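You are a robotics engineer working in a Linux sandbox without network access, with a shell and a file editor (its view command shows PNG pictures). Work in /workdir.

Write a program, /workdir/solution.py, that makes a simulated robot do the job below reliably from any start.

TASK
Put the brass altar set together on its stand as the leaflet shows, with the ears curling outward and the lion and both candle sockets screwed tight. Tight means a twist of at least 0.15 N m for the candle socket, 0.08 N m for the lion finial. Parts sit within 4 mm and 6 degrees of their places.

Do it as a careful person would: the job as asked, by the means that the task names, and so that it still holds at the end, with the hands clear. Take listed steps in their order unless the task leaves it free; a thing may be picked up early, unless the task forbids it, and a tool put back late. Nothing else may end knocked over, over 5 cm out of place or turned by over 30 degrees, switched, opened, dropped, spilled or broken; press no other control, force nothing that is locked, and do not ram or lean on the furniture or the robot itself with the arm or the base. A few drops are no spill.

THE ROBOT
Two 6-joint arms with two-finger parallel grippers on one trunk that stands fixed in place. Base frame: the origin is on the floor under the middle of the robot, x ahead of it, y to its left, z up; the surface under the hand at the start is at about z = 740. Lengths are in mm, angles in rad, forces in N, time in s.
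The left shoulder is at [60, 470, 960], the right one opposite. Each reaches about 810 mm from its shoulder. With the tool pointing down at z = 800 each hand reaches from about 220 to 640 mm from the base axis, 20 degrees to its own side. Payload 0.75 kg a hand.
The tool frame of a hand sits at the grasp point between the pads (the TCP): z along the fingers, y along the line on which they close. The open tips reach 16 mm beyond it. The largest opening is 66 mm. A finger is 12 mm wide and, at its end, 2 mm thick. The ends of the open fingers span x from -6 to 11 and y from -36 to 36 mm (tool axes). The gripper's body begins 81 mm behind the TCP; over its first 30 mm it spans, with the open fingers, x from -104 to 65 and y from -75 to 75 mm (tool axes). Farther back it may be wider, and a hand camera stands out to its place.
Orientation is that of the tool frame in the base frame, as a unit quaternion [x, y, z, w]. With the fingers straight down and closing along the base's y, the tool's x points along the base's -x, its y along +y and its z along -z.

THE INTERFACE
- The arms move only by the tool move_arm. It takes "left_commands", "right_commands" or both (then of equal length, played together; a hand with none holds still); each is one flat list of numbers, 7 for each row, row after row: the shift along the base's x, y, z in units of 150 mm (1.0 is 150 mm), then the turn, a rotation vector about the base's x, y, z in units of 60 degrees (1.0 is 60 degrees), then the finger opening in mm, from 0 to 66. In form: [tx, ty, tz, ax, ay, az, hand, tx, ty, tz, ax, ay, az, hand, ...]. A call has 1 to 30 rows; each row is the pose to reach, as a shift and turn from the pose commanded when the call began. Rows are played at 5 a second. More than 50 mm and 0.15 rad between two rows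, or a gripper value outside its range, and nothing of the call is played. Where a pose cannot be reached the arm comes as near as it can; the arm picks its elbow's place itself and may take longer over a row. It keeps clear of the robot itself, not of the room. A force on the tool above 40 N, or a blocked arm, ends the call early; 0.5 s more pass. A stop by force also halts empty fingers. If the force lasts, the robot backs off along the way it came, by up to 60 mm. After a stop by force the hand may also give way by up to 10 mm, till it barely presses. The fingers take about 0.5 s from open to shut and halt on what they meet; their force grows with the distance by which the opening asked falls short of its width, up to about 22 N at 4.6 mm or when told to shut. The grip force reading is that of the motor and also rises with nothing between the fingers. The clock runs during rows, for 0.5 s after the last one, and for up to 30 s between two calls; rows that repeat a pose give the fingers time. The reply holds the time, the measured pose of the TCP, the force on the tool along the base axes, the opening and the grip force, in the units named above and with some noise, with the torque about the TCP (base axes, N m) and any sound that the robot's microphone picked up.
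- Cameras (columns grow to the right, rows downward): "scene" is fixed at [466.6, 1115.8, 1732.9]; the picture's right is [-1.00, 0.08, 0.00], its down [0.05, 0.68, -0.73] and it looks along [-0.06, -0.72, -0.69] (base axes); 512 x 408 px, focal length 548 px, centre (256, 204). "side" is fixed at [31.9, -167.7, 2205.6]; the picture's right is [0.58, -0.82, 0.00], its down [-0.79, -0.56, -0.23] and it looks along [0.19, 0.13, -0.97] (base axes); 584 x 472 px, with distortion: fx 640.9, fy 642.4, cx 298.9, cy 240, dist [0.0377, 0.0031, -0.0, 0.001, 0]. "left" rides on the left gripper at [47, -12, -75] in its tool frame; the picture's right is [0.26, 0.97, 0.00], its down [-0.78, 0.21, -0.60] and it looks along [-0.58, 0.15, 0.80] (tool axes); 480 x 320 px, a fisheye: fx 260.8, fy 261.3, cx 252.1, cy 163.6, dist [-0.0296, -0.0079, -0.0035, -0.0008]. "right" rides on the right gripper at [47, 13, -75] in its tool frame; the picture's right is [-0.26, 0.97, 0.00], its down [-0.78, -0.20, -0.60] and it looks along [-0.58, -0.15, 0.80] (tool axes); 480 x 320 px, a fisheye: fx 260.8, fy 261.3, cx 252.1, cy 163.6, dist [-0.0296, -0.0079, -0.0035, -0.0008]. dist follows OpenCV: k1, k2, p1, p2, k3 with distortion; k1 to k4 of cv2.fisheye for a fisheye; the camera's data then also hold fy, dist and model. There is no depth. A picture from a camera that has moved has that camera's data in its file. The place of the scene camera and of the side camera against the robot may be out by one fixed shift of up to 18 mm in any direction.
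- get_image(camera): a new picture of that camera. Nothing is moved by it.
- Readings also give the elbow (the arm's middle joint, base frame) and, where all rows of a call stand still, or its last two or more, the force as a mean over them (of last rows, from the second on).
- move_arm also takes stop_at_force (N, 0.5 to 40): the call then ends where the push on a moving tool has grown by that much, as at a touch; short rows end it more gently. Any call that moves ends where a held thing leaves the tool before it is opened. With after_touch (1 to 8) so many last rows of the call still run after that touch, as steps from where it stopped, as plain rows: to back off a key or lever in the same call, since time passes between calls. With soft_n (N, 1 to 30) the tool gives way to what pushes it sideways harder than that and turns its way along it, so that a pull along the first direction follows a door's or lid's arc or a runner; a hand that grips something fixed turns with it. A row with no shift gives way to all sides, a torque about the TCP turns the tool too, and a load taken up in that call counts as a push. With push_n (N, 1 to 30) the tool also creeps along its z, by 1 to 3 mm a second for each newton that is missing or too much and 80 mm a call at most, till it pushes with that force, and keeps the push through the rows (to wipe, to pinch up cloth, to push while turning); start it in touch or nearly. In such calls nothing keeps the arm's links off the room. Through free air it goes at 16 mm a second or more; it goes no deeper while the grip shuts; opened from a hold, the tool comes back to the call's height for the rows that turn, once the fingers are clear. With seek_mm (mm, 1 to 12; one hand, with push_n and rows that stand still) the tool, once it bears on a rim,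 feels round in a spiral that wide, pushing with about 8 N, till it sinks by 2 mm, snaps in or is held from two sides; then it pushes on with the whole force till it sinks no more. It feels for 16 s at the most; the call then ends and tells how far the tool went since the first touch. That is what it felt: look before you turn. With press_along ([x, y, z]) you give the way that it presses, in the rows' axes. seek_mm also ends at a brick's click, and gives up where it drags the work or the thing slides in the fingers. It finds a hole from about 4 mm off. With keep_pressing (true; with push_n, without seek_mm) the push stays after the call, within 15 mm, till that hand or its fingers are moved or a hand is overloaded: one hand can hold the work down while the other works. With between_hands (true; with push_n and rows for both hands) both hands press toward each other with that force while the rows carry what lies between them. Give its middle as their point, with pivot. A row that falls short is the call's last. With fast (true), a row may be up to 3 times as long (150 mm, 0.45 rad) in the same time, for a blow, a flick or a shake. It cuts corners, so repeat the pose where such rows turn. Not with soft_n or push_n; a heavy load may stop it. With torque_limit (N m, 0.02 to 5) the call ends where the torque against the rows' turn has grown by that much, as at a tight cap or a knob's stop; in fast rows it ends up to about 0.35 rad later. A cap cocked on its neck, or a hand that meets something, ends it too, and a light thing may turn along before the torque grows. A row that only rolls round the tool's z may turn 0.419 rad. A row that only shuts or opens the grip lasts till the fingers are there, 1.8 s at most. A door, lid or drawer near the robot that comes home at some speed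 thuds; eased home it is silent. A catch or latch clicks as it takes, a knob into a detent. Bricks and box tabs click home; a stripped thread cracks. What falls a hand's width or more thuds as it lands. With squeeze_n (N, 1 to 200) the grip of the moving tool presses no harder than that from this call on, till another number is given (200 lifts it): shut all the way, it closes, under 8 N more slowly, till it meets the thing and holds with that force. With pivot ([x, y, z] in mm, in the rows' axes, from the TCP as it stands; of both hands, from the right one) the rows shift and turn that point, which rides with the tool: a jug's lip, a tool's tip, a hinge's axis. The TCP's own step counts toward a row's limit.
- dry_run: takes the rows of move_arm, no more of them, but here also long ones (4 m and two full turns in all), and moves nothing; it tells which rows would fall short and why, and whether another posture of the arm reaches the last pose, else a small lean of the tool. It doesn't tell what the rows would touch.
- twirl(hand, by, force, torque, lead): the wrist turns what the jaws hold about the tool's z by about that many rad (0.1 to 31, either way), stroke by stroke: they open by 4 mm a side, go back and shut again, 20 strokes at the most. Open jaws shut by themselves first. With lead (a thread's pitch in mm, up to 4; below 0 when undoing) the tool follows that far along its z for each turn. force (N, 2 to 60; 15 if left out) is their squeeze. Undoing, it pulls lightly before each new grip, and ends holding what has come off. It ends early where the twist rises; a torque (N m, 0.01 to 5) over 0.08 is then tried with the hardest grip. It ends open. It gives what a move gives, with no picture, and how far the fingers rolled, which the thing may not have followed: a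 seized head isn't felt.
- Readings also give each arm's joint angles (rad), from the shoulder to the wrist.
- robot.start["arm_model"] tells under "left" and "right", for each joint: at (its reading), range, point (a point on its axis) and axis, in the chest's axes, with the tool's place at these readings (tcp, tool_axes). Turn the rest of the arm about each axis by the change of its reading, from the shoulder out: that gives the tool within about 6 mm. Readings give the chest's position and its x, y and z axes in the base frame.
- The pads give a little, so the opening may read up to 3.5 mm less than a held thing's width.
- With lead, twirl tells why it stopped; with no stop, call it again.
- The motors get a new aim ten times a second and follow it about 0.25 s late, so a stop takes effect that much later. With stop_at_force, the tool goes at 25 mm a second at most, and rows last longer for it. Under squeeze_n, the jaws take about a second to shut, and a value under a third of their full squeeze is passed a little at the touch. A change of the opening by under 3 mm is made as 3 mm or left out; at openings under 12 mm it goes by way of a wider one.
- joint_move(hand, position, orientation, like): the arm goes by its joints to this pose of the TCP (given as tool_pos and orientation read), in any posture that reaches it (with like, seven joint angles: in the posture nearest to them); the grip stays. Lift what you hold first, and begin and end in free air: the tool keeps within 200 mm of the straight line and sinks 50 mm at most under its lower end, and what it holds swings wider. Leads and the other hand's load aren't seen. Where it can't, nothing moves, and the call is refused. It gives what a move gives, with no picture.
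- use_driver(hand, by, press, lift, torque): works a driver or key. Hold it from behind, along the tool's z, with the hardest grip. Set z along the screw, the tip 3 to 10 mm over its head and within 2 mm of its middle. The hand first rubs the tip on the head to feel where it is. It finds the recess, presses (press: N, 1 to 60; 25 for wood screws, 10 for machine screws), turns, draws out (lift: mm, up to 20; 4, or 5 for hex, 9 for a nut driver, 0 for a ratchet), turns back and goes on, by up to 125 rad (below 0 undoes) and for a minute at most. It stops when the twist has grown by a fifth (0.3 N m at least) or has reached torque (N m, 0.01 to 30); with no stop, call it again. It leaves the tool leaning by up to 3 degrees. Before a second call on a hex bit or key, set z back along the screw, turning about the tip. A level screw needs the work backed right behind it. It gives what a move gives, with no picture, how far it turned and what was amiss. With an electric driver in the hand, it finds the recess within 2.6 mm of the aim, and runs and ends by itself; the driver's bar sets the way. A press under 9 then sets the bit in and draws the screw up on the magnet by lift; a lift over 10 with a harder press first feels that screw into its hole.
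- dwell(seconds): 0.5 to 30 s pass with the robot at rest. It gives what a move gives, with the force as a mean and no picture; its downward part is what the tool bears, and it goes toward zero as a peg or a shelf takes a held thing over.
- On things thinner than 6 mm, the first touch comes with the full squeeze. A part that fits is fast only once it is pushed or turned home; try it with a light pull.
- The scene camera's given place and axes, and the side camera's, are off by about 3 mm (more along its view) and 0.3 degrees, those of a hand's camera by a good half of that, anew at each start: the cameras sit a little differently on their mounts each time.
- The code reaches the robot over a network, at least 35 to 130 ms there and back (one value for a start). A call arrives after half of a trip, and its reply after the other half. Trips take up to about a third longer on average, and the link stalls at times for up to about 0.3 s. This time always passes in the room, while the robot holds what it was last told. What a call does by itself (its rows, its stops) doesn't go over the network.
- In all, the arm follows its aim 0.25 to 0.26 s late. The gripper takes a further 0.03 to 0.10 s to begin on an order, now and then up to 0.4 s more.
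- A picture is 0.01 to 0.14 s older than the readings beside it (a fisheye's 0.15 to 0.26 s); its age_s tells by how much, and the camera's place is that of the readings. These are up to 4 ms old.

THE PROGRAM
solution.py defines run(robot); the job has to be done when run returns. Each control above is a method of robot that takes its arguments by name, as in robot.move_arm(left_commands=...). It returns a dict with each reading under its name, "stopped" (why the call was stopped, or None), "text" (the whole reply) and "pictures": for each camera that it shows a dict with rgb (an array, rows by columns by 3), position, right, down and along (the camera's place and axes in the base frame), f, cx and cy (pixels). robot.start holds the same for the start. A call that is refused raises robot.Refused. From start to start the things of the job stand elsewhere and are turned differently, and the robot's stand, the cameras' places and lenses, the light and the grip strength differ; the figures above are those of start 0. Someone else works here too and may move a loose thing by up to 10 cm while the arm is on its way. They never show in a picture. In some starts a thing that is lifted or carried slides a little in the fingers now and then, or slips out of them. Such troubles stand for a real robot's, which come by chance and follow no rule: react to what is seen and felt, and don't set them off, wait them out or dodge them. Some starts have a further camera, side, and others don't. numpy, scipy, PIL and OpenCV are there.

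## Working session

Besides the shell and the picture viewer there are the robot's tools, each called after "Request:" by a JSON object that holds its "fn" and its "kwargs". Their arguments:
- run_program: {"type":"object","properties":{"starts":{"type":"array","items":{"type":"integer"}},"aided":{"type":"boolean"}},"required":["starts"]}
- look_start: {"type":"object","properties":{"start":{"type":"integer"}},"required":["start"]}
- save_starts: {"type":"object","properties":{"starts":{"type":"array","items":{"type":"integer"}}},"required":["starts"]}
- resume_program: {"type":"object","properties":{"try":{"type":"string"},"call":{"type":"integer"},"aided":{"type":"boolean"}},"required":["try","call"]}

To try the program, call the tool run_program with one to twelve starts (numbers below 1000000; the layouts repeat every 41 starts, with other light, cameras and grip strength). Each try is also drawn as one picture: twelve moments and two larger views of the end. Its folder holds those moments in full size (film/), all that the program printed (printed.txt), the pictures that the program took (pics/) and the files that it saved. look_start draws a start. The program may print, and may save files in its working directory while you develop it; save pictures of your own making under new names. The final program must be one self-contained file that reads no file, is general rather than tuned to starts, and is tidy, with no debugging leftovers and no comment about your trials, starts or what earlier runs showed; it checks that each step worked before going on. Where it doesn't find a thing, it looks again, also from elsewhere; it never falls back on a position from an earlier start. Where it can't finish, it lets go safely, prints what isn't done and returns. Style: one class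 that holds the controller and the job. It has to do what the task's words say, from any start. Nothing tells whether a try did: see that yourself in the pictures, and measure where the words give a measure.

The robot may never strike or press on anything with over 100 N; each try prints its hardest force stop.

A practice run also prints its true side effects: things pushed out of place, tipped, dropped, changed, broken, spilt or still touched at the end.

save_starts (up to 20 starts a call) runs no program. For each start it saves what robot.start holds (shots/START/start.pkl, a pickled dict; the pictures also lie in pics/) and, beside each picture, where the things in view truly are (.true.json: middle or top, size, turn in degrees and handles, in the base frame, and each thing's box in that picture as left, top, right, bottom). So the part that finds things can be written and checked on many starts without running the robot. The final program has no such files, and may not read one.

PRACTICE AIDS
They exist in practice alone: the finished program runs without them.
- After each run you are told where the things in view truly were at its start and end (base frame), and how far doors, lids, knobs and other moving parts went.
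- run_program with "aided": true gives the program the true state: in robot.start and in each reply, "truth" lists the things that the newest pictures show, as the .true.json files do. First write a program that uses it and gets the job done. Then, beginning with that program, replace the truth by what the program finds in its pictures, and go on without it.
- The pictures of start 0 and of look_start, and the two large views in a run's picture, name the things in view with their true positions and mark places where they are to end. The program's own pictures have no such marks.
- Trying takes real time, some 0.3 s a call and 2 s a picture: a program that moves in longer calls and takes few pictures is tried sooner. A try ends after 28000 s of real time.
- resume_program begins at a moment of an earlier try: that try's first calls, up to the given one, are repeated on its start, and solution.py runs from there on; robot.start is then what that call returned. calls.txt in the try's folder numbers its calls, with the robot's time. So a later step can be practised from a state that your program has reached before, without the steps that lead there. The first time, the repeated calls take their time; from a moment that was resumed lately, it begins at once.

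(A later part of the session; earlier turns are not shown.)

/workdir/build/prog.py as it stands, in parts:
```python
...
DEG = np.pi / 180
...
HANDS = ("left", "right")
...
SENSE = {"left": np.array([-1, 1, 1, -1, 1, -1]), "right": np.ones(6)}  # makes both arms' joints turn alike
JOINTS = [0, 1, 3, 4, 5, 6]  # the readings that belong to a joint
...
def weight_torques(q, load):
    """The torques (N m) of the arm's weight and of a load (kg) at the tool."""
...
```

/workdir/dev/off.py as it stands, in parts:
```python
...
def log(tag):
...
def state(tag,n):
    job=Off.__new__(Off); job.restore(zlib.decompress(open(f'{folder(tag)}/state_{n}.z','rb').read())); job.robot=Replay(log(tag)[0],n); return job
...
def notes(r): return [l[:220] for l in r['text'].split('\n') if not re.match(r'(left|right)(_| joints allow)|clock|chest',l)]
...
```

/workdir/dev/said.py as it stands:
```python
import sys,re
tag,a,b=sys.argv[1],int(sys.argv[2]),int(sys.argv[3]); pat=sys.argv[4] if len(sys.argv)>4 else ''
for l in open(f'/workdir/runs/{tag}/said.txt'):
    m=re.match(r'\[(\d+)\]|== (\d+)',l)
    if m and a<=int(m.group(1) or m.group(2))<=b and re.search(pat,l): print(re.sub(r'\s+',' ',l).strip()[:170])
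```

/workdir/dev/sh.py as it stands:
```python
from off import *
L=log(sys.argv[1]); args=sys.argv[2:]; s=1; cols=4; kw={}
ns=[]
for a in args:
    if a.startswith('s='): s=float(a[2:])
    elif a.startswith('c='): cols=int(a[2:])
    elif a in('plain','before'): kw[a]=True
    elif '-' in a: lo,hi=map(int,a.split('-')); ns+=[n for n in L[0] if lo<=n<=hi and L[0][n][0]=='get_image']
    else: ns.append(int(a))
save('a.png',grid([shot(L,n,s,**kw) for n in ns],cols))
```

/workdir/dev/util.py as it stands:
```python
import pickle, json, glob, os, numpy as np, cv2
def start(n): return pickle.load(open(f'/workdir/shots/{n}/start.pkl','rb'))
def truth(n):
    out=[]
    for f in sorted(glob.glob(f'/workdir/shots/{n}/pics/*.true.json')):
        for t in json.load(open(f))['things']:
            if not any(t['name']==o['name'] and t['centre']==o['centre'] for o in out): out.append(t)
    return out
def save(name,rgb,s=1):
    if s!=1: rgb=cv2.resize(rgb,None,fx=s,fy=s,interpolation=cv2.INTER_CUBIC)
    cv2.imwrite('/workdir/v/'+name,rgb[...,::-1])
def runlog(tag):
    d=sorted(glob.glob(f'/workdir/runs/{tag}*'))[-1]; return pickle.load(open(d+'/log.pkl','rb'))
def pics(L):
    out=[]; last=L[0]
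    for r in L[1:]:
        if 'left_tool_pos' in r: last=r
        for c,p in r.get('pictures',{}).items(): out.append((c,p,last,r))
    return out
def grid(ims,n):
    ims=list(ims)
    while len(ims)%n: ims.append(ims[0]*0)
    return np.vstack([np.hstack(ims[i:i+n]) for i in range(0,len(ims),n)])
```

Request:
{"fn": "run_program", "kwargs": {"starts": [42,75,56,49,61,52,54,62,45,46,47,48], "aided": true}}

```text
start 42: the program ran to its end; ended at 205 s after 72 calls; force stops 0; side effects: none; picture: runs/030_start42/film.png
truly, at the start (base frame, mm): altar stand middle [558.0, 25.0, 755.0], turned -90.0 degrees; candlestick foot middle [553.0, 356.0, 822.0], turned 122.0 degrees; brass baluster middle [783.0, 369.0, 763.0], turned 18.0 degrees; wax catcher middle [406.0, 424.0, 753.0], turned -49.0 degrees; brass sleeve middle [471.0, 193.0, 760.0], turned 179.0 degrees; altar candle middle [412.0, -246.0, 781.0], turned -98.0 degrees; candlestick foot middle [720.0, -70.0, 822.0], turned 2.0 degrees; brass baluster middle [590.0, -485.0, 763.0], turned -171.0 degrees; wax catcher middle [598.0, -294.0, 753.0], turned -83.0 degrees; brass sleeve middle [376.0, 181.0, 760.0], turned 62.0 degrees; altar candle middle [391.0, -405.0, 781.0], turned -98.0 degrees; brass incense burner middle [716.0, 132.0, 791.0], turned 19.0 degrees; burner ear middle [404.0, -305.0, 787.0], turned -98.0 degrees; burner ear middle [397.0, -361.0, 787.0], turned -98.0 degrees; burner lid middle [710.0, -362.0, 761.0], turned 136.0 degrees; candle socket middle [427.0, 267.0, 756.0], turned -153.0 degrees
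truly, at the end (base frame, mm): altar stand middle [558.0, 25.0, 755.0], turned -90.0 degrees; candlestick foot middle [553.0, 356.0, 822.0], turned 122.0 degrees; brass baluster middle [783.0, 369.0, 763.0], turned 18.0 degrees; wax catcher middle [406.0, 424.0, 753.0], turned -49.0 degrees; brass sleeve middle [471.0, 193.0, 760.0], turned 179.0 degrees; altar candle middle [412.0, -246.0, 781.0], turned -98.0 degrees; candlestick foot middle [667.0, -172.0, 822.0], turned 2.0 degrees; brass baluster middle [590.0, -485.0, 763.0], turned -171.0 degrees; wax catcher middle [598.0, -294.0, 753.0], turned -83.0 degrees; brass sleeve middle [376.0, 181.0, 760.0], turned 62.0 degrees; altar candle middle [391.0, -405.0, 781.0], turned -98.0 degrees; brass incense burner middle [723.0, 127.0, 791.0], turned 19.0 degrees; burner ear middle [404.0, -305.0, 787.0], turned -98.0 degrees; burner ear middle [397.0, -361.0, 787.0], turned -98.0 degrees; burner lid middle [710.0, -362.0, 761.0], turned 136.0 degrees; candle socket middle [427.0, 267.0, 756.0], turned -153.0 degrees
Setback: the left hand was stopped short.
Setback: the left hand was stopped short.
Setback: the left hand was stopped short.
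Setback: the left hand was stopped short.
Setback: no hand can bring the burner to its place.
Setback: no hand can bring the burner to its place.
Setback: no hand can bring the burner to its place.
Setback: no hand can bring the burner to its place.
Setback: no hand can bring the burner to its place.
Setback: no hand can bring the burner to its place.
Setback: no hand can bring the burner to its place.
Setback: no hand can bring the burner to its place.
Setback: no hand can bring the burner to its place.
Setback: no hand can bring the burner to its place.
Setback: no hand can bring the burner to its place.
Setback: no hand can bring the burner to its place.
Not done: burner, ear, ear, lid, lion, foot, foot, baluster, baluster, catcher, catcher, sleeve, sleeve, socket, socket, candle, candle.
wall 448 in calls 158

start 75: the program ran to its end; ended at 2677 s after 1408 calls; force stops 0; side effects: none; picture: runs/030_start75/film.png
truly, at the start (base frame, mm): altar stand middle [515.0, 0.0, 755.0], turned -90.0 degrees; candlestick foot middle [428.0, 374.0, 822.0], turned -17.0 degrees; brass baluster middle [630.0, 153.0, 763.0], turned 170.0 degrees; wax catcher middle [354.0, 147.0, 753.0], turned -119.0 degrees; brass sleeve middle [633.0, 217.0, 760.0], turned -61.0 degrees; altar candle middle [337.0, -215.0, 781.0], turned -94.0 degrees; candlestick foot middle [579.0, -272.0, 822.0], turned -95.0 degrees; brass baluster middle [655.0, -395.0, 763.0], turned -2.0 degrees; wax catcher middle [514.0, -472.0, 753.0], turned 149.0 degrees; brass sleeve middle [612.0, -184.0, 760.0], turned 120.0 degrees; altar candle middle [325.0, -374.0, 781.0], turned -94.0 degrees; brass incense burner middle [569.0, 349.0, 791.0], turned -140.0 degrees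; burner ear middle [333.0, -274.0, 787.0], turned -94.0 degrees; burner ear middle [328.0, -330.0, 787.0], turned -94.0 degrees; burner lid middle [471.0, -317.0, 761.0], turned 167.0 degrees; candle socket middle [411.0, 239.0, 756.0], turned 111.0 degrees
truly, at the end (base frame, mm): altar stand middle [515.0, 0.0, 755.0], turned -90.0 degrees; candlestick foot middle [517.0, 138.0, 846.0], turned 173.0 degrees; brass baluster middle [516.0, 138.0, 829.0], turned 29.0 degrees; wax catcher middle [517.0, 139.0, 865.0], turned 93.0 degrees; brass sleeve middle [517.0, 139.0, 898.0], turned 160.0 degrees; altar candle middle [517.0, 139.0, 969.0], turned -105.0 degrees; candlestick foot middle [516.0, -139.0, 846.0], turned -152.0 degrees; brass baluster middle [516.0, -139.0, 829.0], turned -63.0 degrees; wax catcher middle [516.0, -139.0, 865.0], turned 67.0 degrees; brass sleeve middle [515.0, -139.0, 898.0], turned 136.0 degrees; altar candle middle [516.0, -139.0, 969.0], turned -31.0 degrees; brass incense burner middle [515.0, 0.0, 815.0], turned 88.0 degrees; burner ear middle [517.0, 72.0, 865.0], turned 88.0 degrees; burner ear middle [513.0, -71.0, 865.0], turned -92.0 degrees; burner lid middle [515.0, 1.0, 881.0], turned -94.0 degrees; candle socket middle [517.0, 138.0, 934.0], turned -46.0 degrees
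Setback: the right hand was stopped short.
Setback: the fingers missed the catcher.
Setback: the catcher is no longer where it was.
The altar set is together.
wall 5123 in calls 4713

start 56: the program ran to its end; ended at 2499 s after 1273 calls; force stops 0; side effects: none; picture: runs/030_start56/film.png
truly, at the start (base frame, mm): altar stand middle [565.0, 100.0, 755.0], turned -90.0 degrees; candlestick foot middle [714.0, 146.0, 822.0], turned 5.0 degrees; brass baluster middle [390.0, 437.0, 763.0], turned -12.0 degrees; wax catcher middle [522.0, 416.0, 753.0], turned -14.0 degrees; brass sleeve middle [384.0, 319.0, 760.0], turned 161.0 degrees; altar candle middle [400.0, -111.0, 781.0], turned -94.0 degrees; candlestick foot middle [689.0, -29.0, 822.0], turned 70.0 degrees; brass baluster middle [654.0, -156.0, 763.0], turned 67.0 degrees; wax catcher middle [676.0, -338.0, 753.0], turned 73.0 degrees; brass sleeve middle [422.0, 107.0, 760.0], turned 21.0 degrees; altar candle middle [388.0, -271.0, 781.0], turned -94.0 degrees; brass incense burner middle [672.0, 455.0, 791.0], turned -90.0 degrees; burner ear middle [395.0, -170.0, 787.0], turned -94.0 degrees; burner ear middle [391.0, -226.0, 787.0], turned -94.0 degrees; burner lid middle [568.0, -181.0, 761.0], turned -63.0 degrees; candle socket middle [452.0, -28.0, 756.0], turned 113.0 degrees
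truly, at the end (base frame, mm): altar stand middle [565.0, 100.0, 755.0], turned -90.0 degrees; candlestick foot middle [564.0, 237.0, 846.0], turned -125.0 degrees; brass baluster middle [564.0, 238.0, 829.0], turned 12.0 degrees; wax catcher middle [564.0, 238.0, 865.0], turned -99.0 degrees; brass sleeve middle [564.0, 238.0, 898.0], turned 141.0 degrees; altar candle middle [564.0, 238.0, 969.0], turned -58.0 degrees; candlestick foot middle [564.0, -37.0, 846.0], turned 142.0 degrees; brass baluster middle [564.0, -36.0, 829.0], turned 179.0 degrees; wax catcher middle [563.0, -37.0, 865.0], turned 149.0 degrees; brass sleeve middle [564.0, -36.0, 898.0], turned 137.0 degrees; altar candle middle [564.0, -37.0, 969.0], turned 180.0 degrees; brass incense burner middle [565.0, 100.0, 815.0], turned 89.0 degrees; burner ear middle [563.0, 29.0, 865.0], turned -91.0 degrees; burner ear middle [567.0, 172.0, 865.0], turned 89.0 degrees; burner lid middle [565.0, 101.0, 881.0], turned -94.0 degrees; candle socket middle [564.0, -37.0, 934.0], turned -116.0 degrees
The altar set is together.
wall 4790 in calls 4402

start 49: the program ran to its end; ended at 2350 s after 1156 calls; force stops 0; side effects: none; picture: runs/030_start49/film.png
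truly, at the start (base frame, mm): altar stand middle [500.0, 22.0, 755.0], turned -90.0 degrees; candlestick foot middle [458.0, 322.0, 822.0], turned 180.0 degrees; brass baluster middle [633.0, 210.0, 763.0], turned 54.0 degrees; wax catcher middle [331.0, 285.0, 753.0], turned -76.0 degrees; brass sleeve middle [372.0, 429.0, 760.0], turned 142.0 degrees; altar candle middle [374.0, -143.0, 781.0], turned -101.0 degrees; candlestick foot middle [591.0, -296.0, 822.0], turned -74.0 degrees; brass baluster middle [662.0, -178.0, 763.0], turned 70.0 degrees; wax catcher middle [529.0, -436.0, 753.0], turned 3.0 degrees; brass sleeve middle [440.0, -322.0, 760.0], turned 59.0 degrees; altar candle middle [345.0, -300.0, 781.0], turned -101.0 degrees; brass incense burner middle [665.0, 458.0, 791.0], turned 69.0 degrees; burner ear middle [363.0, -201.0, 787.0], turned -101.0 degrees; burner ear middle [353.0, -256.0, 787.0], turned -101.0 degrees; burner lid middle [479.0, -247.0, 761.0], turned -12.0 degrees; candle socket middle [339.0, 188.0, 756.0], turned -104.0 degrees
truly, at the end (base frame, mm): altar stand middle [500.0, 21.0, 755.0], turned -90.0 degrees; candlestick foot middle [500.0, 158.0, 846.0], turned 30.0 degrees; brass baluster middle [500.0, 159.0, 829.0], turned -61.0 degrees; wax catcher middle [499.0, 158.0, 865.0], turned 119.0 degrees; brass sleeve middle [499.0, 159.0, 898.0], turned -6.0 degrees; altar candle middle [500.0, 158.0, 969.0], turned -76.0 degrees; candlestick foot middle [500.0, -118.0, 846.0], turned -151.0 degrees; brass baluster middle [500.0, -118.0, 829.0], turned -37.0 degrees; wax catcher middle [500.0, -119.0, 865.0], turned -88.0 degrees; brass sleeve middle [500.0, -118.0, 898.0], turned -87.0 degrees; altar candle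 middle [500.0, -118.0, 969.0], turned -150.0 degrees; brass incense burner middle [500.0, 21.0, 815.0], turned -92.0 degrees; burner ear middle [502.0, 93.0, 865.0], turned 88.0 degrees; burner ear middle [498.0, -50.0, 865.0], turned -92.0 degrees; burner lid middle [500.0, 21.0, 881.0], turned 86.0 degrees; candle socket middle [500.0, 158.0, 934.0], turned 65.0 degrees
The altar set is together.
wall 4660 in calls 4273

start 61: the program ran to its end; ended at 2355 s after 1201 calls; force stops 0; side effects: none; picture: runs/030_start61/film.png
truly, at the start (base frame, mm): altar stand middle [515.0, 50.0, 755.0], turned -90.0 degrees; candlestick foot middle [359.0, 456.0, 822.0], turned 92.0 degrees; brass baluster middle [710.0, 120.0, 763.0], turned 179.0 degrees; wax catcher middle [491.0, 329.0, 753.0], turned 36.0 degrees; brass sleeve middle [528.0, 513.0, 760.0], turned -97.0 degrees; altar candle middle [455.0, -287.0, 781.0], turned -117.0 degrees; candlestick foot middle [562.0, -254.0, 822.0], turned -9.0 degrees; brass baluster middle [376.0, -502.0, 763.0], turned 179.0 degrees; wax catcher middle [569.0, -387.0, 753.0], turned 97.0 degrees; brass sleeve middle [363.0, 71.0, 760.0], turned -134.0 degrees; altar candle middle [382.0, -430.0, 781.0], turned -117.0 degrees; brass incense burner middle [657.0, 295.0, 791.0], turned 102.0 degrees; burner ear middle [428.0, -340.0, 787.0], turned -117.0 degrees; burner ear middle [403.0, -390.0, 787.0], turned -117.0 degrees; burner lid middle [395.0, -78.0, 761.0], turned -20.0 degrees; candle socket middle [306.0, 42.0, 756.0], turned 103.0 degrees
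truly, at the end (base frame, mm): altar stand middle [515.0, 50.0, 755.0], turned -90.0 degrees; candlestick foot middle [514.0, 188.0, 846.0], turned -62.0 degrees; brass baluster middle [514.0, 188.0, 829.0], turned 48.0 degrees; wax catcher middle [515.0, 188.0, 865.0], turned -103.0 degrees; brass sleeve middle [515.0, 189.0, 898.0], turned 138.0 degrees; altar candle middle [515.0, -86.0, 969.0], turned -164.0 degrees; candlestick foot middle [515.0, -87.0, 846.0], turned -96.0 degrees; brass baluster middle [515.0, -87.0, 829.0], turned 13.0 degrees; wax catcher middle [514.0, -87.0, 865.0], turned -4.0 degrees; brass sleeve middle [515.0, -86.0, 898.0], turned 107.0 degrees; altar candle middle [514.0, 188.0, 969.0], turned -29.0 degrees; brass incense burner middle [515.0, 50.0, 815.0], turned 89.0 degrees; burner ear middle [517.0, 122.0, 865.0], turned 89.0 degrees; burner ear middle [513.0, -21.0, 865.0], turned -91.0 degrees; burner lid middle [515.0, 51.0, 881.0], turned -94.0 degrees; candle socket middle [514.0, 188.0, 934.0], turned 8.0 degrees
The altar set is together.
wall 4484 in calls 4082

start 52: the program ran to its end; ended at 2230 s after 1132 calls; force stops 0; side effects: none; picture: runs/030_start52/film.png
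truly, at the start (base frame, mm): altar stand middle [569.0, 294.0, 755.0], turned 93.0 degrees; candlestick foot middle [372.0, 355.0, 822.0], turned -50.0 degrees; brass baluster middle [352.0, 561.0, 763.0], turned -94.0 degrees; wax catcher middle [343.0, 474.0, 753.0], turned -96.0 degrees; brass sleeve middle [305.0, 273.0, 760.0], turned 80.0 degrees; altar candle middle [304.0, 23.0, 781.0], turned -85.0 degrees; candlestick foot middle [568.0, 38.0, 822.0], turned -109.0 degrees; brass baluster middle [527.0, -72.0, 763.0], turned -158.0 degrees; wax catcher middle [505.0, -308.0, 753.0], turned -178.0 degrees; brass sleeve middle [454.0, 123.0, 760.0], turned 146.0 degrees; altar candle middle [317.0, -137.0, 781.0], turned -85.0 degrees; brass incense burner middle [515.0, 584.0, 791.0], turned -58.0 degrees; burner ear middle [308.0, -36.0, 787.0], turned -85.0 degrees; burner ear middle [313.0, -92.0, 787.0], turned -85.0 degrees; burner lid middle [375.0, 200.0, 761.0], turned 92.0 degrees; candle socket middle [447.0, 45.0, 756.0], turned 8.0 degrees
truly, at the end (base frame, mm): altar stand middle [569.0, 294.0, 755.0], turned 93.0 degrees; candlestick foot middle [561.0, 434.0, 846.0], turned -145.0 degrees; brass baluster middle [561.0, 433.0, 829.0], turned -28.0 degrees; wax catcher middle [561.0, 434.0, 865.0], turned 139.0 degrees; brass sleeve middle [561.0, 433.0, 898.0], turned 43.0 degrees; altar candle middle [562.0, 434.0, 969.0], turned -26.0 degrees; candlestick foot middle [576.0, 156.0, 846.0], turned 57.0 degrees; brass baluster middle [576.0, 156.0, 829.0], turned 25.0 degrees; wax catcher middle [576.0, 156.0, 865.0], turned 22.0 degrees; brass sleeve middle [576.0, 156.0, 898.0], turned -139.0 degrees; altar candle middle [576.0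, 156.0, 969.0], turned -41.0 degrees; brass incense burner middle [569.0, 295.0, 815.0], turned -88.0 degrees; burner ear middle [567.0, 366.0, 865.0], turned 92.0 degrees; burner ear middle [572.0, 223.0, 865.0], turned -88.0 degrees; burner lid middle [569.0, 295.0, 881.0], turned 90.0 degrees; candle socket middle [576.0, 156.0, 934.0], turned 134.0 degrees
The altar set is together.
wall 4297 in calls 3897

start 54: the program ran to its end; ended at 1936 s after 927 calls; force stops 0; side effects: none; picture: runs/030_start54/film.png
truly, at the start (base frame, mm): altar stand middle [417.0, 34.0, 755.0], turned -91.0 degrees; candlestick foot middle [283.0, 461.0, 822.0], turned 39.0 degrees; brass baluster middle [217.0, 366.0, 763.0], turned -80.0 degrees; wax catcher middle [257.0, 220.0, 753.0], turned -177.0 degrees; brass sleeve middle [505.0, 275.0, 760.0], turned -127.0 degrees; altar candle middle [248.0, -195.0, 781.0], turned -99.0 degrees; candlestick foot middle [542.0, -88.0, 822.0], turned -60.0 degrees; brass baluster middle [551.0, -229.0, 763.0], turned -36.0 degrees; wax catcher middle [431.0, -265.0, 753.0], turned 20.0 degrees; brass sleeve middle [249.0, -100.0, 760.0], turned -99.0 degrees; altar candle middle [223.0, -353.0, 781.0], turned -99.0 degrees; brass incense burner middle [619.0, 106.0, 791.0], turned -98.0 degrees; burner ear middle [238.0, -254.0, 787.0], turned -99.0 degrees; burner ear middle [230.0, -309.0, 787.0], turned -99.0 degrees; burner lid middle [544.0, -314.0, 761.0], turned -173.0 degrees; candle socket middle [267.0, 140.0, 756.0], turned -133.0 degrees
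truly, at the end (base frame, mm): altar stand middle [417.0, 34.0, 755.0], turned -91.0 degrees; candlestick foot middle [419.0, 173.0, 846.0], turned -94.0 degrees; brass baluster middle [420.0, 173.0, 829.0], turned -80.0 degrees; wax catcher middle [420.0, 173.0, 865.0], turned 95.0 degrees; brass sleeve middle [420.0, 173.0, 898.0], turned 130.0 degrees; altar candle middle [419.0, 173.0, 969.0], turned -62.0 degrees; candlestick foot middle [415.0, -104.0, 846.0], turned 93.0 degrees; brass baluster middle [415.0, -103.0, 829.0], turned 72.0 degrees; wax catcher middle [415.0, -103.0, 865.0], turned -176.0 degrees; brass sleeve middle [415.0, -103.0, 898.0], turned -54.0 degrees; altar candle middle [415.0, -103.0, 969.0], turned 164.0 degrees; brass incense burner middle [417.0, 35.0, 815.0], turned -91.0 degrees; burner ear middle [418.0, 107.0, 865.0], turned 89.0 degrees; burner ear middle [415.0, -36.0, 865.0], turned -91.0 degrees; burner lid middle [416.0, 36.0, 881.0], turned -94.0 degrees; candle socket middle [419.0, 173.0, 934.0], turned 153.0 degrees
The altar set is together.
wall 3654 in calls 3273

start 62: the program ran to its end; ended at 2140 s after 1022 calls; force stops 0; side effects: none; picture: runs/030_start62/film.png
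truly, at the start (base frame, mm): altar stand middle [396.0, -9.0, 755.0], turned -91.0 degrees; candlestick foot middle [550.0, 89.0, 822.0], turned 137.0 degrees; brass baluster middle [316.0, 371.0, 763.0], turned 54.0 degrees; wax catcher middle [242.0, 219.0, 753.0], turned -101.0 degrees; brass sleeve middle [280.0, 90.0, 760.0], turned -115.0 degrees; altar candle middle [232.0, -241.0, 781.0], turned -83.0 degrees; candlestick foot middle [576.0, -409.0, 822.0], turned -143.0 degrees; brass baluster middle [506.0, -216.0, 763.0], turned -175.0 degrees; wax catcher middle [359.0, -439.0, 753.0], turned 14.0 degrees; brass sleeve middle [250.0, -12.0, 760.0], turned 9.0 degrees; altar candle middle [252.0, -399.0, 781.0], turned -83.0 degrees; brass incense burner middle [601.0, 396.0, 791.0], turned 44.0 degrees; burner ear middle [239.0, -299.0, 787.0], turned -83.0 degrees; burner ear middle [246.0, -355.0, 787.0], turned -83.0 degrees; burner lid middle [259.0, -117.0, 761.0], turned 31.0 degrees; candle socket middle [235.0, 33.0, 756.0], turned 178.0 degrees
truly, at the end (base frame, mm): altar stand middle [396.0, -9.0, 755.0], turned -91.0 degrees; candlestick foot middle [398.0, 130.0, 846.0], turned 92.0 degrees; brass baluster middle [398.0, 129.0, 829.0], turned 97.0 degrees; wax catcher middle [397.0, 130.0, 865.0], turned -68.0 degrees; brass sleeve middle [397.0, 129.0, 898.0], turned -72.0 degrees; altar candle middle [394.0, -148.0, 969.0], turned -75.0 degrees; candlestick foot middle [394.0, -148.0, 846.0], turned 94.0 degrees; brass baluster middle [394.0, -148.0, 829.0], turned 37.0 degrees; wax catcher middle [394.0, -148.0, 865.0], turned -85.0 degrees; brass sleeve middle [394.0, -148.0, 898.0], turned -25.0 degrees; altar candle middle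 [398.0, 129.0, 969.0], turned 121.0 degrees; brass incense burner middle [396.0, -10.0, 815.0], turned -92.0 degrees; burner ear middle [394.0, -81.0, 865.0], turned -92.0 degrees; burner ear middle [397.0, 62.0, 865.0], turned 88.0 degrees; burner lid middle [396.0, -11.0, 881.0], turned -94.0 degrees; candle socket middle [398.0, 130.0, 934.0], turned -140.0 degrees
Setback: the sleeve slipped out of the fingers.
Setback: the sleeve slipped out of the fingers.
The altar set is together.
wall 4152 in calls 3749

start 45: the program ran to its end; ended at 1872 s after 877 calls; force stops 0; side effects: none; picture: runs/030_start45/film.png
truly, at the start (base frame, mm): altar stand middle [399.0, 15.0, 755.0], turned -95.0 degrees; candlestick foot middle [300.0, 346.0, 822.0], turned 105.0 degrees; brass baluster middle [518.0, 263.0, 763.0], turned -89.0 degrees; wax catcher middle [235.0, 222.0, 753.0], turned -161.0 degrees; brass sleeve middle [381.0, 245.0, 760.0], turned 128.0 degrees; altar candle middle [223.0, -174.0, 781.0], turned -89.0 degrees; candlestick foot middle [522.0, -306.0, 822.0], turned 66.0 degrees; brass baluster middle [585.0, -431.0, 763.0], turned 137.0 degrees; wax catcher middle [452.0, -439.0, 753.0], turned -69.0 degrees; brass sleeve middle [422.0, -350.0, 760.0], turned 167.0 degrees; altar candle middle [226.0, -334.0, 781.0], turned -89.0 degrees; brass incense burner middle [486.0, 433.0, 791.0], turned -86.0 degrees; burner ear middle [224.0, -233.0, 787.0], turned -89.0 degrees; burner ear middle [225.0, -289.0, 787.0], turned -89.0 degrees; burner lid middle [351.0, -276.0, 761.0], turned -23.0 degrees; candle socket middle [563.0, 138.0, 756.0], turned -107.0 degrees
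truly, at the end (base frame, mm): altar stand middle [399.0, 15.0, 755.0], turned -95.0 degrees; candlestick foot middle [412.0, 154.0, 846.0], turned -2.0 degrees; brass baluster middle [411.0, 153.0, 829.0], turned -160.0 degrees; wax catcher middle [412.0, 153.0, 865.0], turned -179.0 degrees; brass sleeve middle [412.0, 153.0, 898.0], turned 48.0 degrees; altar candle middle [412.0, 154.0, 969.0], turned -140.0 degrees; candlestick foot middle [385.0, -123.0, 846.0], turned 50.0 degrees; brass baluster middle [385.0, -123.0, 829.0], turned 128.0 degrees; wax catcher middle [385.0, -123.0, 865.0], turned -71.0 degrees; brass sleeve middle [385.0, -123.0, 898.0], turned 155.0 degrees; altar candle middle [385.0, -123.0, 969.0], turned -138.0 degrees; brass incense burner middle [399.0, 16.0, 815.0], turned -96.0 degrees; burner ear middle [391.0, -55.0, 865.0], turned -96.0 degrees; burner ear middle [407.0, 87.0, 865.0], turned 84.0 degrees; burner lid middle [399.0, 16.0, 881.0], turned 81.0 degrees; candle socket middle [412.0, 154.0, 934.0], turned -171.0 degrees
The altar set is together.
wall 3550 in calls 3194

start 46: the program ran to its end; ended at 2062 s after 1013 calls; force stops 0; side effects: none; picture: runs/030_start46/film.png
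truly, at the start (base frame, mm): altar stand middle [481.0, 34.0, 755.0], turned -92.0 degrees; candlestick foot middle [600.0, 340.0, 822.0], turned -91.0 degrees; brass baluster middle [509.0, 329.0, 763.0], turned 77.0 degrees; wax catcher middle [418.0, 347.0, 753.0], turned 103.0 degrees; brass sleeve middle [493.0, 432.0, 760.0], turned -152.0 degrees; altar candle middle [271.0, -156.0, 781.0], turned -84.0 degrees; candlestick foot middle [559.0, -250.0, 822.0], turned 57.0 degrees; brass baluster middle [495.0, -471.0, 763.0], turned -69.0 degrees; wax catcher middle [413.0, -383.0, 753.0], turned -93.0 degrees; brass sleeve middle [298.0, 129.0, 760.0], turned 74.0 degrees; altar candle middle [288.0, -315.0, 781.0], turned -84.0 degrees; brass incense burner middle [657.0, 169.0, 791.0], turned -90.0 degrees; burner ear middle [278.0, -215.0, 787.0], turned -84.0 degrees; burner ear middle [283.0, -270.0, 787.0], turned -84.0 degrees; burner lid middle [607.0, -133.0, 761.0], turned 119.0 degrees; candle socket middle [299.0, -65.0, 756.0], turned 37.0 degrees
truly, at the end (base frame, mm): altar stand middle [481.0, 33.0, 755.0], turned -92.0 degrees; candlestick foot middle [487.0, 172.0, 846.0], turned 171.0 degrees; brass baluster middle [487.0, 172.0, 829.0], turned -75.0 degrees; wax catcher middle [487.0, 172.0, 865.0], turned -29.0 degrees; brass sleeve middle [487.0, 172.0, 898.0], turned 90.0 degrees; altar candle middle [487.0, 172.0, 969.0], turned -47.0 degrees; candlestick foot middle [476.0, -104.0, 846.0], turned 43.0 degrees; brass baluster middle [476.0, -103.0, 829.0], turned -122.0 degrees; wax catcher middle [477.0, -104.0, 865.0], turned -143.0 degrees; brass sleeve middle [477.0, -103.0, 898.0], turned 12.0 degrees; altar candle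 middle [476.0, -104.0, 969.0], turned -123.0 degrees; brass incense burner middle [481.0, 34.0, 815.0], turned -93.0 degrees; burner ear middle [485.0, 105.0, 865.0], turned 87.0 degrees; burner ear middle [477.0, -37.0, 865.0], turned -93.0 degrees; burner lid middle [480.0, 35.0, 881.0], turned 85.0 degrees; candle socket middle [476.0, -103.0, 934.0], turned 10.0 degrees
Setback: the lid slipped out of the fingers.
The altar set is together.
wall 3800 in calls 3419

start 47: the program ran to its end; ended at 1903 s after 882 calls; force stops 0; side effects: none; picture: runs/030_start47/film.png
truly, at the start (base frame, mm): altar stand middle [438.0, 141.0, 755.0], turned -94.0 degrees; candlestick foot middle [573.0, 301.0, 822.0], turned 102.0 degrees; brass baluster middle [279.0, 584.0, 763.0], turned -100.0 degrees; wax catcher middle [248.0, 332.0, 753.0], turned -98.0 degrees; brass sleeve middle [419.0, 482.0, 760.0], turned -101.0 degrees; altar candle middle [216.0, -78.0, 781.0], turned -90.0 degrees; candlestick foot middle [518.0, -147.0, 822.0], turned -75.0 degrees; brass baluster middle [299.0, -79.0, 763.0], turned -79.0 degrees; wax catcher middle [451.0, -354.0, 753.0], turned 33.0 degrees; brass sleeve middle [388.0, -106.0, 760.0], turned -28.0 degrees; altar candle middle [217.0, -238.0, 781.0], turned -90.0 degrees; brass incense burner middle [525.0, 493.0, 791.0], turned -53.0 degrees; burner ear middle [217.0, -137.0, 787.0], turned -90.0 degrees; burner ear middle [217.0, -193.0, 787.0], turned -90.0 degrees; burner lid middle [247.0, -379.0, 761.0], turned -60.0 degrees; candle socket middle [418.0, 426.0, 756.0], turned 72.0 degrees
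truly, at the end (base frame, mm): altar stand middle [438.0, 141.0, 755.0], turned -94.0 degrees; candlestick foot middle [447.0, 279.0, 846.0], turned -44.0 degrees; brass baluster middle [447.0, 280.0, 829.0], turned 161.0 degrees; wax catcher middle [447.0, 279.0, 865.0], turned 177.0 degrees; brass sleeve middle [447.0, 279.0, 898.0], turned 51.0 degrees; altar candle middle [447.0, 279.0, 969.0], turned -106.0 degrees; candlestick foot middle [428.0, 3.0, 846.0], turned 151.0 degrees; brass baluster middle [428.0, 4.0, 829.0], turned 69.0 degrees; wax catcher middle [428.0, 3.0, 865.0], turned -159.0 degrees; brass sleeve middle [428.0, 4.0, 898.0], turned 156.0 degrees; altar candle middle [428.0, 3.0, 969.0], turned 132.0 degrees; brass incense burner middle [438.0, 141.0, 815.0], turned -95.0 degrees; burner ear middle [445.0, 213.0, 865.0], turned 85.0 degrees; burner ear middle [432.0, 70.0, 865.0], turned -95.0 degrees; burner lid middle [438.0, 141.0, 881.0], turned -98.0 degrees; candle socket middle [447.0, 279.0, 934.0], turned -105.0 degrees
The altar set is together.
wall 3805 in calls 3440

start 48: the program ran to its end; ended at 1942 s after 907 calls; force stops 0; side effects: none; picture: runs/030_start48/film.png
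truly, at the start (base frame, mm): altar stand middle [408.0, 43.0, 755.0], turned -90.0 degrees; candlestick foot middle [308.0, 411.0, 822.0], turned 156.0 degrees; brass baluster middle [318.0, 313.0, 763.0], turned -93.0 degrees; wax catcher middle [257.0, -23.0, 753.0], turned -113.0 degrees; brass sleeve middle [269.0, 113.0, 760.0], turned -81.0 degrees; altar candle middle [292.0, -248.0, 781.0], turned -90.0 degrees; candlestick foot middle [534.0, -212.0, 822.0], turned -30.0 degrees; brass baluster middle [508.0, -367.0, 763.0], turned 96.0 degrees; wax catcher middle [398.0, -236.0, 753.0], turned -151.0 degrees; brass sleeve middle [286.0, 164.0, 760.0], turned 63.0 degrees; altar candle middle [292.0, -408.0, 781.0], turned -90.0 degrees; brass incense burner middle [655.0, 177.0, 791.0], turned -165.0 degrees; burner ear middle [292.0, -307.0, 787.0], turned -90.0 degrees; burner ear middle [292.0, -363.0, 787.0], turned -90.0 degrees; burner lid middle [235.0, -143.0, 761.0], turned 143.0 degrees; candle socket middle [228.0, 280.0, 756.0], turned 91.0 degrees
truly, at the end (base frame, mm): altar stand middle [408.0, 43.0, 755.0], turned -90.0 degrees; candlestick foot middle [409.0, 183.0, 846.0], turned -11.0 degrees; brass baluster middle [409.0, 183.0, 829.0], turned -177.0 degrees; wax catcher middle [409.0, 183.0, 865.0], turned -160.0 degrees; brass sleeve middle [407.0, -93.0, 898.0], turned -169.0 degrees; altar candle middle [408.0, 182.0, 969.0], turned -180.0 degrees; candlestick foot middle [407.0, -93.0, 846.0], turned -58.0 degrees; brass baluster middle [407.0, -93.0, 829.0], turned 32.0 degrees; wax catcher middle [407.0, -94.0, 865.0], turned 176.0 degrees; brass sleeve middle [408.0, 183.0, 898.0], turned -16.0 degrees; altar candle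 middle [407.0, -93.0, 969.0], turned 45.0 degrees; brass incense burner middle [408.0, 43.0, 815.0], turned 89.0 degrees; burner ear middle [409.0, 115.0, 865.0], turned 89.0 degrees; burner ear middle [406.0, -28.0, 865.0], turned -91.0 degrees; burner lid middle [408.0, 43.0, 881.0], turned 86.0 degrees; candle socket middle [409.0, 183.0, 934.0], turned -106.0 degrees
The altar set is together.
wall 3615 in calls 3225
```

```bash
cd /workdir/dev; export OMP_NUM_THREADS=1; python said.py 030_start42 30 75 | cut -c1-220 | head -50; grep -H "tight" ../runs/030_start*/said.txt | cut -c13-140
```

```text
== 38 t=65 cpu=41 burner
[38] leg foot right cost 6.6 pitch 68.0 width 6 slide
[40] near foot 0.58 0.77 moved [ 0.04 0.01 0. -0.19 0.83 0. ]
[42] at 0.62 off [-0.13 -0.22 -0.24 -0.81 -0.75 0.44]
[45] gap 5.3 of 6 moved [-0.38 1.06 -0.46]
[46] slid [-0.06 0.18 0.31 -1.65 -0.06 -0.38] F [ 7.96 2.97 -0.51] gap 5.3
[50] dragged 0.66 [ 0.09 0.02 0.19 -2.44 0.59 0.01]
== 50 t=120 cpu=46 burner
[50] leg burner left cost 14.58 pitch 60.0 width 5 slide
[53] near burner 0.7 0.51 moved [ 0.01 -0.01 0.01 -0.46 0.11 0.02]
[55] SETBACK the left hand was stopped short
== 56 t=140 cpu=48 burner
[56] leg burner left cost 11.45 pitch 60.0 width 5 slide
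[59] near burner 0.74 0.76 moved [ 0.01 0.01 -0.04 0.22 0.18 0. ]
[61] SETBACK the left hand was stopped short
== 62 t=157 cpu=50 burner
[62] leg burner left cost 13.87 pitch 60.0 width 5 slide
[64] near burner 0.73 0.76 moved [ 0.01 0. 0.05 0.61 -0.73 0. ]
[66] SETBACK the left hand was stopped short
== 67 t=168 cpu=52 burner
[67] leg burner left cost 13.73 pitch 60.0 width 5 slide
[70] shifted burner 0.18 0.57 [ 0. 0. 0.82 5.54 -5.19 0. ]
[70] near burner 0.57 0.49 moved [-0. -0. 0.82 3.58 -6.65 -0. ]
[71] SETBACK the left hand was stopped short
== 71 t=179 cpu=54 burner
[71] SETBACK no hand can bring the burner to its place
== 71 t=179 cpu=56 burner
[71] SETBACK no hand can bring the burner to its place
== 71 t=179 cpu=57 burner
[71] SETBACK no hand can bring the burner to its place
== 71 t=179 cpu=59 burner
[71] SETBACK no hand can bring the burner to its place
== 71 t=179 cpu=61 burner
[71] SETBACK no hand can bring the burner to its place
== 71 t=179 cpu=63 burner
[71] SETBACK no hand can bring the burner to its place
== 71 t=179 cpu=64 burner
[71] SETBACK no hand can bring the burner to its place
== 71 t=179 cpu=66 burner
[71] SETBACK no hand can bring the burner to its place
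== 71 t=179 cpu=68 burner
[71] SETBACK no hand can bring the burner to its place
== 71 t=179 cpu=70 burner
[71] SETBACK no hand can bring the burner to its place
== 71 t=179 cpu=71 burner
[71] SETBACK no hand can bring the burner to its place
== 71 t=179 cpu=73 burner
[71] SETBACK no hand can bring the burner to its place
== 72 t=205 cpu=75 end
start45/said.txt:[362] tight total 2240 off [-0.54  0.61  0.2 ] yaw 87 left -0.8
start45/said.txt:[691] tight total 1517 off [0.61 0.23 0.84] yaw -6 left 0.0
start45/said.txt:[804] tight total 1520 off [0.7  0.74 0.31] yaw 25 left 0.0
start46/said.txt:[447] tight total 2113 off [ 0.22  0.7  -0.34] yaw 89 left -2.1
start46/said.txt:[836] tight total 1593 off [-0.01  0.8   0.83] yaw 13 left 0.0
start46/said.txt:[942] tight total 1551 off [ 0.33 -0.11  0.64] yaw 28 left 0.0
start47/said.txt:[300] tight total 2208 off [-0.13 -0.    0.26] yaw -94 left -2.2
start47/said.txt:[649] tight total 1635 off [0.97 0.3  0.47] yaw -19 left -1.2
start47/said.txt:[812] tight total 1599 off [0.75 0.18 0.26] yaw -94 left 9.4
start48/said.txt:[372] tight total 2177 off [-0.32  0.92 -0.06] yaw 90 left -2.2
start48/said.txt:[739] tight total 1612 off [0.19 0.44 0.21] yaw -60 left 0.0
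start48/said.txt:[841] tight total 1525 off [1.02 0.11 1.33] yaw -15 left 0.0
start49/said.txt:[454] tight total 2179 off [ 0.38 -0.37 -0.58] yaw 92 left -0.9
start49/said.txt:[862] tight total 1576 off [ 1.54 -0.06  0.1 ] yaw -30 left 8.1
start49/said.txt:[1082] tight total 1676 off [1.3  0.34 1.16] yaw 135 left -4.7
start52/said.txt:[428] tight total 2217 off [ 0.38  0.02 -0.46] yaw 96 left 0.6
start52/said.txt:[796] tight total 1531 off [ 0.99 -0.91  0.86] yaw 49 left 0.0
start52/said.txt:[1063] tight total 1778 off [ 0.6  -1.1  -0.06] yaw 49 left -13.2
start54/said.txt:[408] tight total 2230 off [-1.62  0.83  0.1 ] yaw 93 left -1.4
start54/said.txt:[720] tight total 1527 off [0.35 0.48 0.41] yaw 15 left 0.0
start54/said.txt:[854] tight total 1695 off [1.39 0.7  0.77] yaw -45 left -6.2
start56/said.txt:[513] tight total 2237 off [ 0.03 -0.31 -0.6 ] yaw 91 left -2.3
start56/said.txt:[926] tight total 1578 off [ 0.03 -1.46 -0.11] yaw 30 left 5.7
start56/said.txt:[1197] tight total 1856 off [0.13 0.72 0.46] yaw 60 left -18.3
start61/said.txt:[533] tight total 2222 off [ 0.04 -0.14 -0.87] yaw 90 left -3.6
start61/said.txt:[916] tight total 1584 off [0.05 0.29 0.22] yaw 31 left 0.0
start61/said.txt:[1110] tight total 1634 off [0.89 1.17 0.24] yaw -89 left 3.4
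start62/said.txt:[407] tight total 2257 off [ 0.09 -0.1  -0.79] yaw 91 left -1.2
start62/said.txt:[792] tight total 1917 off [ 0.72 -0.62  0.53] yaw 104 left -24.8
start62/said.txt:[942] tight total 2050 off [ 0.49 -0.09  0.93] yaw 120 left -30.0
start75/said.txt:[621] tight total 2225 off [-0.4  -1.27 -0.45] yaw 97 left 5.8
start75/said.txt:[641] tight total 2265 off [-0.41 -0.74 -0.23] yaw 97 left 6.8
start75/said.txt:[661] tight total 2305 off [-0.39 -0.75 -0.46] yaw 97 left 7.0
start75/said.txt:[680] tight total 2345 off [-0.37 -0.44 -0.68] yaw 97 left 6.6
start75/said.txt:[696] tight total 2385 off [-0.24 -0.07 -0.74] yaw 97 left 4.1
start75/said.txt:[716] tight total 2425 off [-0.16  0.   -0.68] yaw 97 left 0.3
start75/said.txt:[1163] tight total 1733 off [ 0.58 -0.85 -0.16] yaw 14 left -9.4
start75/said.txt:[1336] tight total 1588 off [0.55 0.01 0.57] yaw -31 left 8.0
```

```bash
cd /workdir/dev; export OMP_NUM_THREADS=1; sed -i 's/turned (\\S+) twist/turned (\\S+) (?:of \\S+ )?twist/' thr3.py; python thr3.py $(ls ../runs | grep '^030_start') 2>&1 | tail -14; python lion_turn.py 030 | cut -c1-200
```

```text
030_start45 pitch 0.0 total 1456.0 first spin at 1435.0 twist3 0.32 max 0.36 F3 15.9 
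030_start46 pitch 25.0 total 1451.0 first spin at 1444.0 twist3 0.36 max 0.37 F3 13.3 
030_start47 pitch 0.0 total 1456.0 first spin at 1437.0 twist3 0.31 max 0.31 F3 18.4 
030_start48 pitch 0.0 total 1456.0 first spin at 1443.0 twist3 0.27 max 0.34 F3 19.6 
030_start49 pitch 8.0 total 1463.0 first spin at 1447.0 twist3 0.41 max 0.47 F3 19.5 
030_start52 pitch 25.0 total 1479.0 first spin at 1447.0 twist3 0.41 max 0.47 F3 20.6 
030_start54 pitch 0.0 total 1457.0 first spin at 1444.0 twist3 0.31 max 0.32 F3 16.8 
030_start56 pitch 45.0 total 1467.0 first spin at 1438.0 twist3 0.41 max 0.51 F3 19.7 
030_start61 pitch 0.0 total 1472.0 first spin at 1452.0 twist3 0.29 max 0.33 F3 19.4 
030_start62 pitch 0.0 total 1471.0 first spin at 1447.0 twist3 0.26 max 0.28 F3 15.1 
030_start75 pitch 25.0 total 1458.0 first spin at 1435.0 twist3 0.44 max 0.46 F3 18.9 
030_start45  pitch 15.0 left yaw 0 z 6.5 tool 2240 seen 2168 yaw0 95 end 87 z0 5.8 zend 0.2 last [[135, 133], [49, 45], [124, 123], [20, 2]]
030_start46  pitch 25.0 left yaw 1 z 5.9 tool 2113 seen 2167 yaw0 96 end 89 z0 5.4 zend -0.3 last [[74, 75], [108, 105], [20, 10], [20, -1]]
030_start47  pitch 0.0 left yaw -1 z 6.0 tool 2208 seen 2170 yaw0 -84 end -94 z0 6.1 zend 0.3 last [[315, 314], [230, 227], [233, 229], [20, 1]]
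030_start48  pitch 8.0 left yaw 0 z 5.8 tool 2177 seen 2170 yaw0 100 end 90 z0 5.3 zend -0.1 last [[170, 169], [64, 59], [113, 111], [20, 0]]
030_start49  pitch 35.0 left yaw 2 z 6.2 tool 2179 seen 2169 yaw0 101 end 92 z0 5.5 zend -0.6 last [[70, 60], [113, 123], [20, -1], [20, 8]]
030_start52  pitch 15.0 left yaw 1 z 6.3 tool 2217 seen 2164 yaw0 100 end 96 z0 5.6 zend -0.5 last [[184, 178], [179, 177], [176, 170], [20, -1]]
030_start54  pitch 15.0 left yaw 1 z 6.3 tool 2230 seen 2167 yaw0 100 end 93 z0 6.1 zend 0.1 last [[133, 133], [55, 50], [106, 103], [20, 13]]
030_start56  pitch 35.0 left yaw 1 z 6.1 tool 2237 seen 2170 yaw0 101 end 91 z0 5.3 zend -0.6 last [[38, 41], [104, 100], [24, 18], [20, 0]]
030_start61  pitch 35.0 left yaw 1 z 6.0 tool 2222 seen 2169 yaw0 99 end 90 z0 4.9 zend -0.9 last [[59, 46], [116, 124], [36, 17], [20, 1]]
030_start62  pitch 15.0 left yaw 0 z 6.1 tool 2257 seen 2170 yaw0 101 end 91 z0 5.6 zend -0.8 last [[145, 137], [39, 41], [56, 48], [20, 1]]
030_start75  pitch 25.0 left yaw 3 z 6.2 tool 2425 seen 2165 yaw0 102 end 97 z0 5.4 zend -0.7 last [[20, 0], [20, 0], [20, 0], [20, 0]]
```

```bash
cd /workdir/dev; export OMP_NUM_THREADS=1; sed -n 60,100p off.py | grep -n "def " ; cat > t3.py <<'E'
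from off import *
calls,seen=log('030_start42')
for n in range(51,72):
    name,k,r=calls[n]
    if name=='get_image': print(n,'pic'); continue
    for h in HANDS:
        if h+'_commands' in k:
            rows=np.array(k[h+'_commands']).reshape(-1,7); q=np.array(r[h+'_joint angles'])[JOINTS]*SENSE[h]
            print(n,h,len(rows),'shift',rows[-1,:3]*150,'pos',r[h+'_tool_pos'],'q',(q/DEG).round(1),'F',r[h+'_ft_force'],'tau',weight_torques(q,0)[1].round(1),notes(r)[:100])
job=state('030_start42',50); print([a.error[:6]/DEG for a in job.arms],[a.error[9:12] for a in job.arms],job.arms[0].trim/DEG)
E
python t3.py; python said.py 026_start1 30 80 | cut -c1-150 | head -30; python sh.py 030_start42 53-70 s=1 c=3
```

```text
8:def classes(cam): return np.clip(np.tensordot(cam.stuff/255,PAL,(0,0)),0,255).astype(np.uint8)
10:def notes(r): return [l[:220] for l in r['text'].split('\n') if not re.match(r'(left|right)(_| joints allow)|clock|chest',l)]
11:def qof(r,h): return np.array(r[h+'_joint angles'])[JOINTS]*SENSE[h]
51 right 28 shift [-465.82 -265.85  162.27] pos [190.8, -493.5, 1111.5] q [-10.6 -48.  117.8   0.3 100.3  -0.4] F [1.6, 0.8, 2.3] tau -0.3 []
52 left 24 shift [ 486.51 -336.63 -198.68] pos [677.9, 162.5, 898.8] q [-14.2  57.8  47.  -65.9  53.3  84.8] F [-6.3, 1.3, 1.4] tau 9.3 []
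53 pic
54 left 4 shift [-2.88 -0.91 15.88] pos [675.4, 161.0, 898.7] q [-14.4  57.5  47.5 -65.9  53.4  84.8] F [12.3, -2.4, -2.6] tau 9.3 []
55 left 10 shift [ 11.08 -28.73 -67.46] pos [685.4, 134.4, 856.4] q [-16.6  66.9  37.5 -66.2  51.3  83.8] F [-9.0, 2.5, 6.6] tau 9.6 []
56 left 11 shift [-8.09 37.65 73.17] pos [674.4, 163.3, 905.0] q [-14.2  56.5  48.7 -66.6  53.4  85.9] F [11.4, -2.7, -3.2] tau 9.3 []
57 left 30 shift [ -1.51   0.85 -33.6 ] pos [671.3, 165.0, 888.1] q [-14.1  57.3  50.  -67.2  53.  -93.5] F [-1.6, 0.3, 0.1] tau 9.2 []
58 left 2 shift [0. 0. 0.] pos [671.4, 165.1, 888.0] q [-14.1  57.3  50.  -67.1  53.  -93.6] F [-0.9, 0.7, 1.7] tau 9.2 []
59 pic
60 left 5 shift [-0.2  -7.58 26.95] pos [673.2, 164.5, 893.7] q [-14.1  57.1  49.3 -66.5  53.1 -93.6] F [1.3, 0.7, -3.6] tau 9.2 []
61 left 10 shift [  8.88 -28.69 -74.4 ] pos [687.9, 138.2, 854.5] q [-16.2  67.4  37.1 -66.7  51.4 -95.1] F [-9.8, 4.5, 7.8] tau 9.6 []
62 left 11 shift [-4.89 39.07 76.86] pos [676.0, 167.1, 900.5] q [-13.8  56.8  49.2 -67.4  53.2 -92.7] F [12.5, -4.0, -1.6] tau 9.2 []
63 left 3 shift [ -6.17 -10.87 -28.65] pos [672.0, 162.7, 888.5] q [-14.3  57.8  48.8 -66.6  53.3 -93.7] F [-4.9, 2.0, 0.7] tau 9.2 []
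64 pic
65 left 5 shift [ 4.1   1.99 26.71] pos [675.8, 161.9, 896.7] q [-14.3  57.5  48.2 -66.9  52.9 -93.9] F [8.5, -1.6, -2.8] tau 9.2 []
66 left 11 shift [  6.82 -30.85 -77.26] pos [688.7, 137.3, 855.4] q [-16.3  67.7  36.4 -66.5  51.4 -95.8] F [-10.1, 5.2, 9.5] tau 9.6 []
67 left 11 shift [-4.15 38.91 79.88] pos [676.5, 164.8, 901.5] q [-14.   57.   48.5 -67.1  53.1 -93.8] F [12.1, -2.7, -2.8] tau 9.2 []
68 left 30 shift [ -6.19 -12.83 -26.68] pos [673.8, 160.7, 889.6] q [-14.5  58.2  47.6 -65.6  53.4  84.6] F [-3.9, 0.6, 1.0] tau 9.3 []
69 left 2 shift [0. 0. 0.] pos [673.8, 160.6, 889.5] q [-14.5  58.2  47.6 -65.5  53.4  84.6] F [-4.6, 2.2, 0.5] tau 9.3 []
70 pic
71 left 6 shift [ 5.24 -5.87  0.48] pos [677.9, 154.0, 890.5] q [-15.1  59.6  44.7 -64.5  53.1  82.3] F [-9.1, 3.1, 0.3] tau 9.4 []
[array([-0.71,  0.07, -0.14,  2.42,  0.21,  1.83]), array([ 1.89,  0.13, -0.12, -6.07, -1.37, -0.58])] [array([ 3.05, -2.08,  0.9 ]), array([-0.59,  2.47,  1.4 ])] [-0.05 -0.07 -0.   -0.04  0.09  0.03  0.08 -0.03 -0.08  0.03 -0.08  0.01]
== 38 t=67 cpu=40 burner
[38] leg foot right cost 6.87 pitch 68.0 width 6 slide
[40] near foot 0.57 0.81 moved [0.04 0.02 0. 0.01 0.41 0.01]
[42] at 0.58 off [ 0.19 0.01 0.11 -0.24 0.25 -0.19]
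[43] gap 5.2 of 6 moved [ 0.52 -1.14 0.52]
[44] slid [-0.58 -0.02 0.07 -0.98 -0.49 -0.21] F [ 9. 2.27 -6.48] gap 5.2
[48] dragged 0.59 [ 0.08 0.04 0.14 0.2 -0.65 0.03]
== 48 t=119 cpu=44 burner
[48] leg burner left cost 15.0 pitch 60.0 width 5 slide
[51] near burner 0.71 0.79 moved [-0. -0.02 0.05 -0.37 -0.03 0.01]
[52] SETBACK the left hand was stopped short
== 53 t=139 cpu=45 burner
[53] leg burner left cost 19.64 pitch 60.0 width 5 slide
[56] near burner 0.71 0.65 moved [ 0. -0.01 0.14 0.05 0.02 0.02]
[58] at 0.67 off [-0.13 -0.55 0.28 -5.92 2.88 -3.84]
[61] gap 5.9 of 5 moved [-1.91 -2.54 1.39]
[63] slid [ -0.71 -0.26 -1.49 -4.26 -17.04 3.96] F [-8.21 -3.46 4.12] gap 5.2
[67] shifted burner 0.26 0.64 [ 0. -0. -2.06 0.59 -14.42 0. ]
[67] dragged 0.64 [ -0.01 0.02 -3.95 -4.69 -36.91 0.01]
== 67 t=169 cpu=47 burner
[67] leg burner left cost 6.44 pitch 30.0 width 56 slide
[69] near burner 0.76 0.9 moved [ 0. 0. -0.22 0.46 0.93 0. ]
[73] at 0.66 off [-0.1 0.48 0.51 3.5 -0.62 2.93]
[76] gap 55.6 of 56 moved [-5.24 0.09 -3.33]
[77] slid [ 0.01 0.05 -0.2 1.08 1.88 0.86] F [ 9.17 -3.4 -5.93] gap 55.6
```

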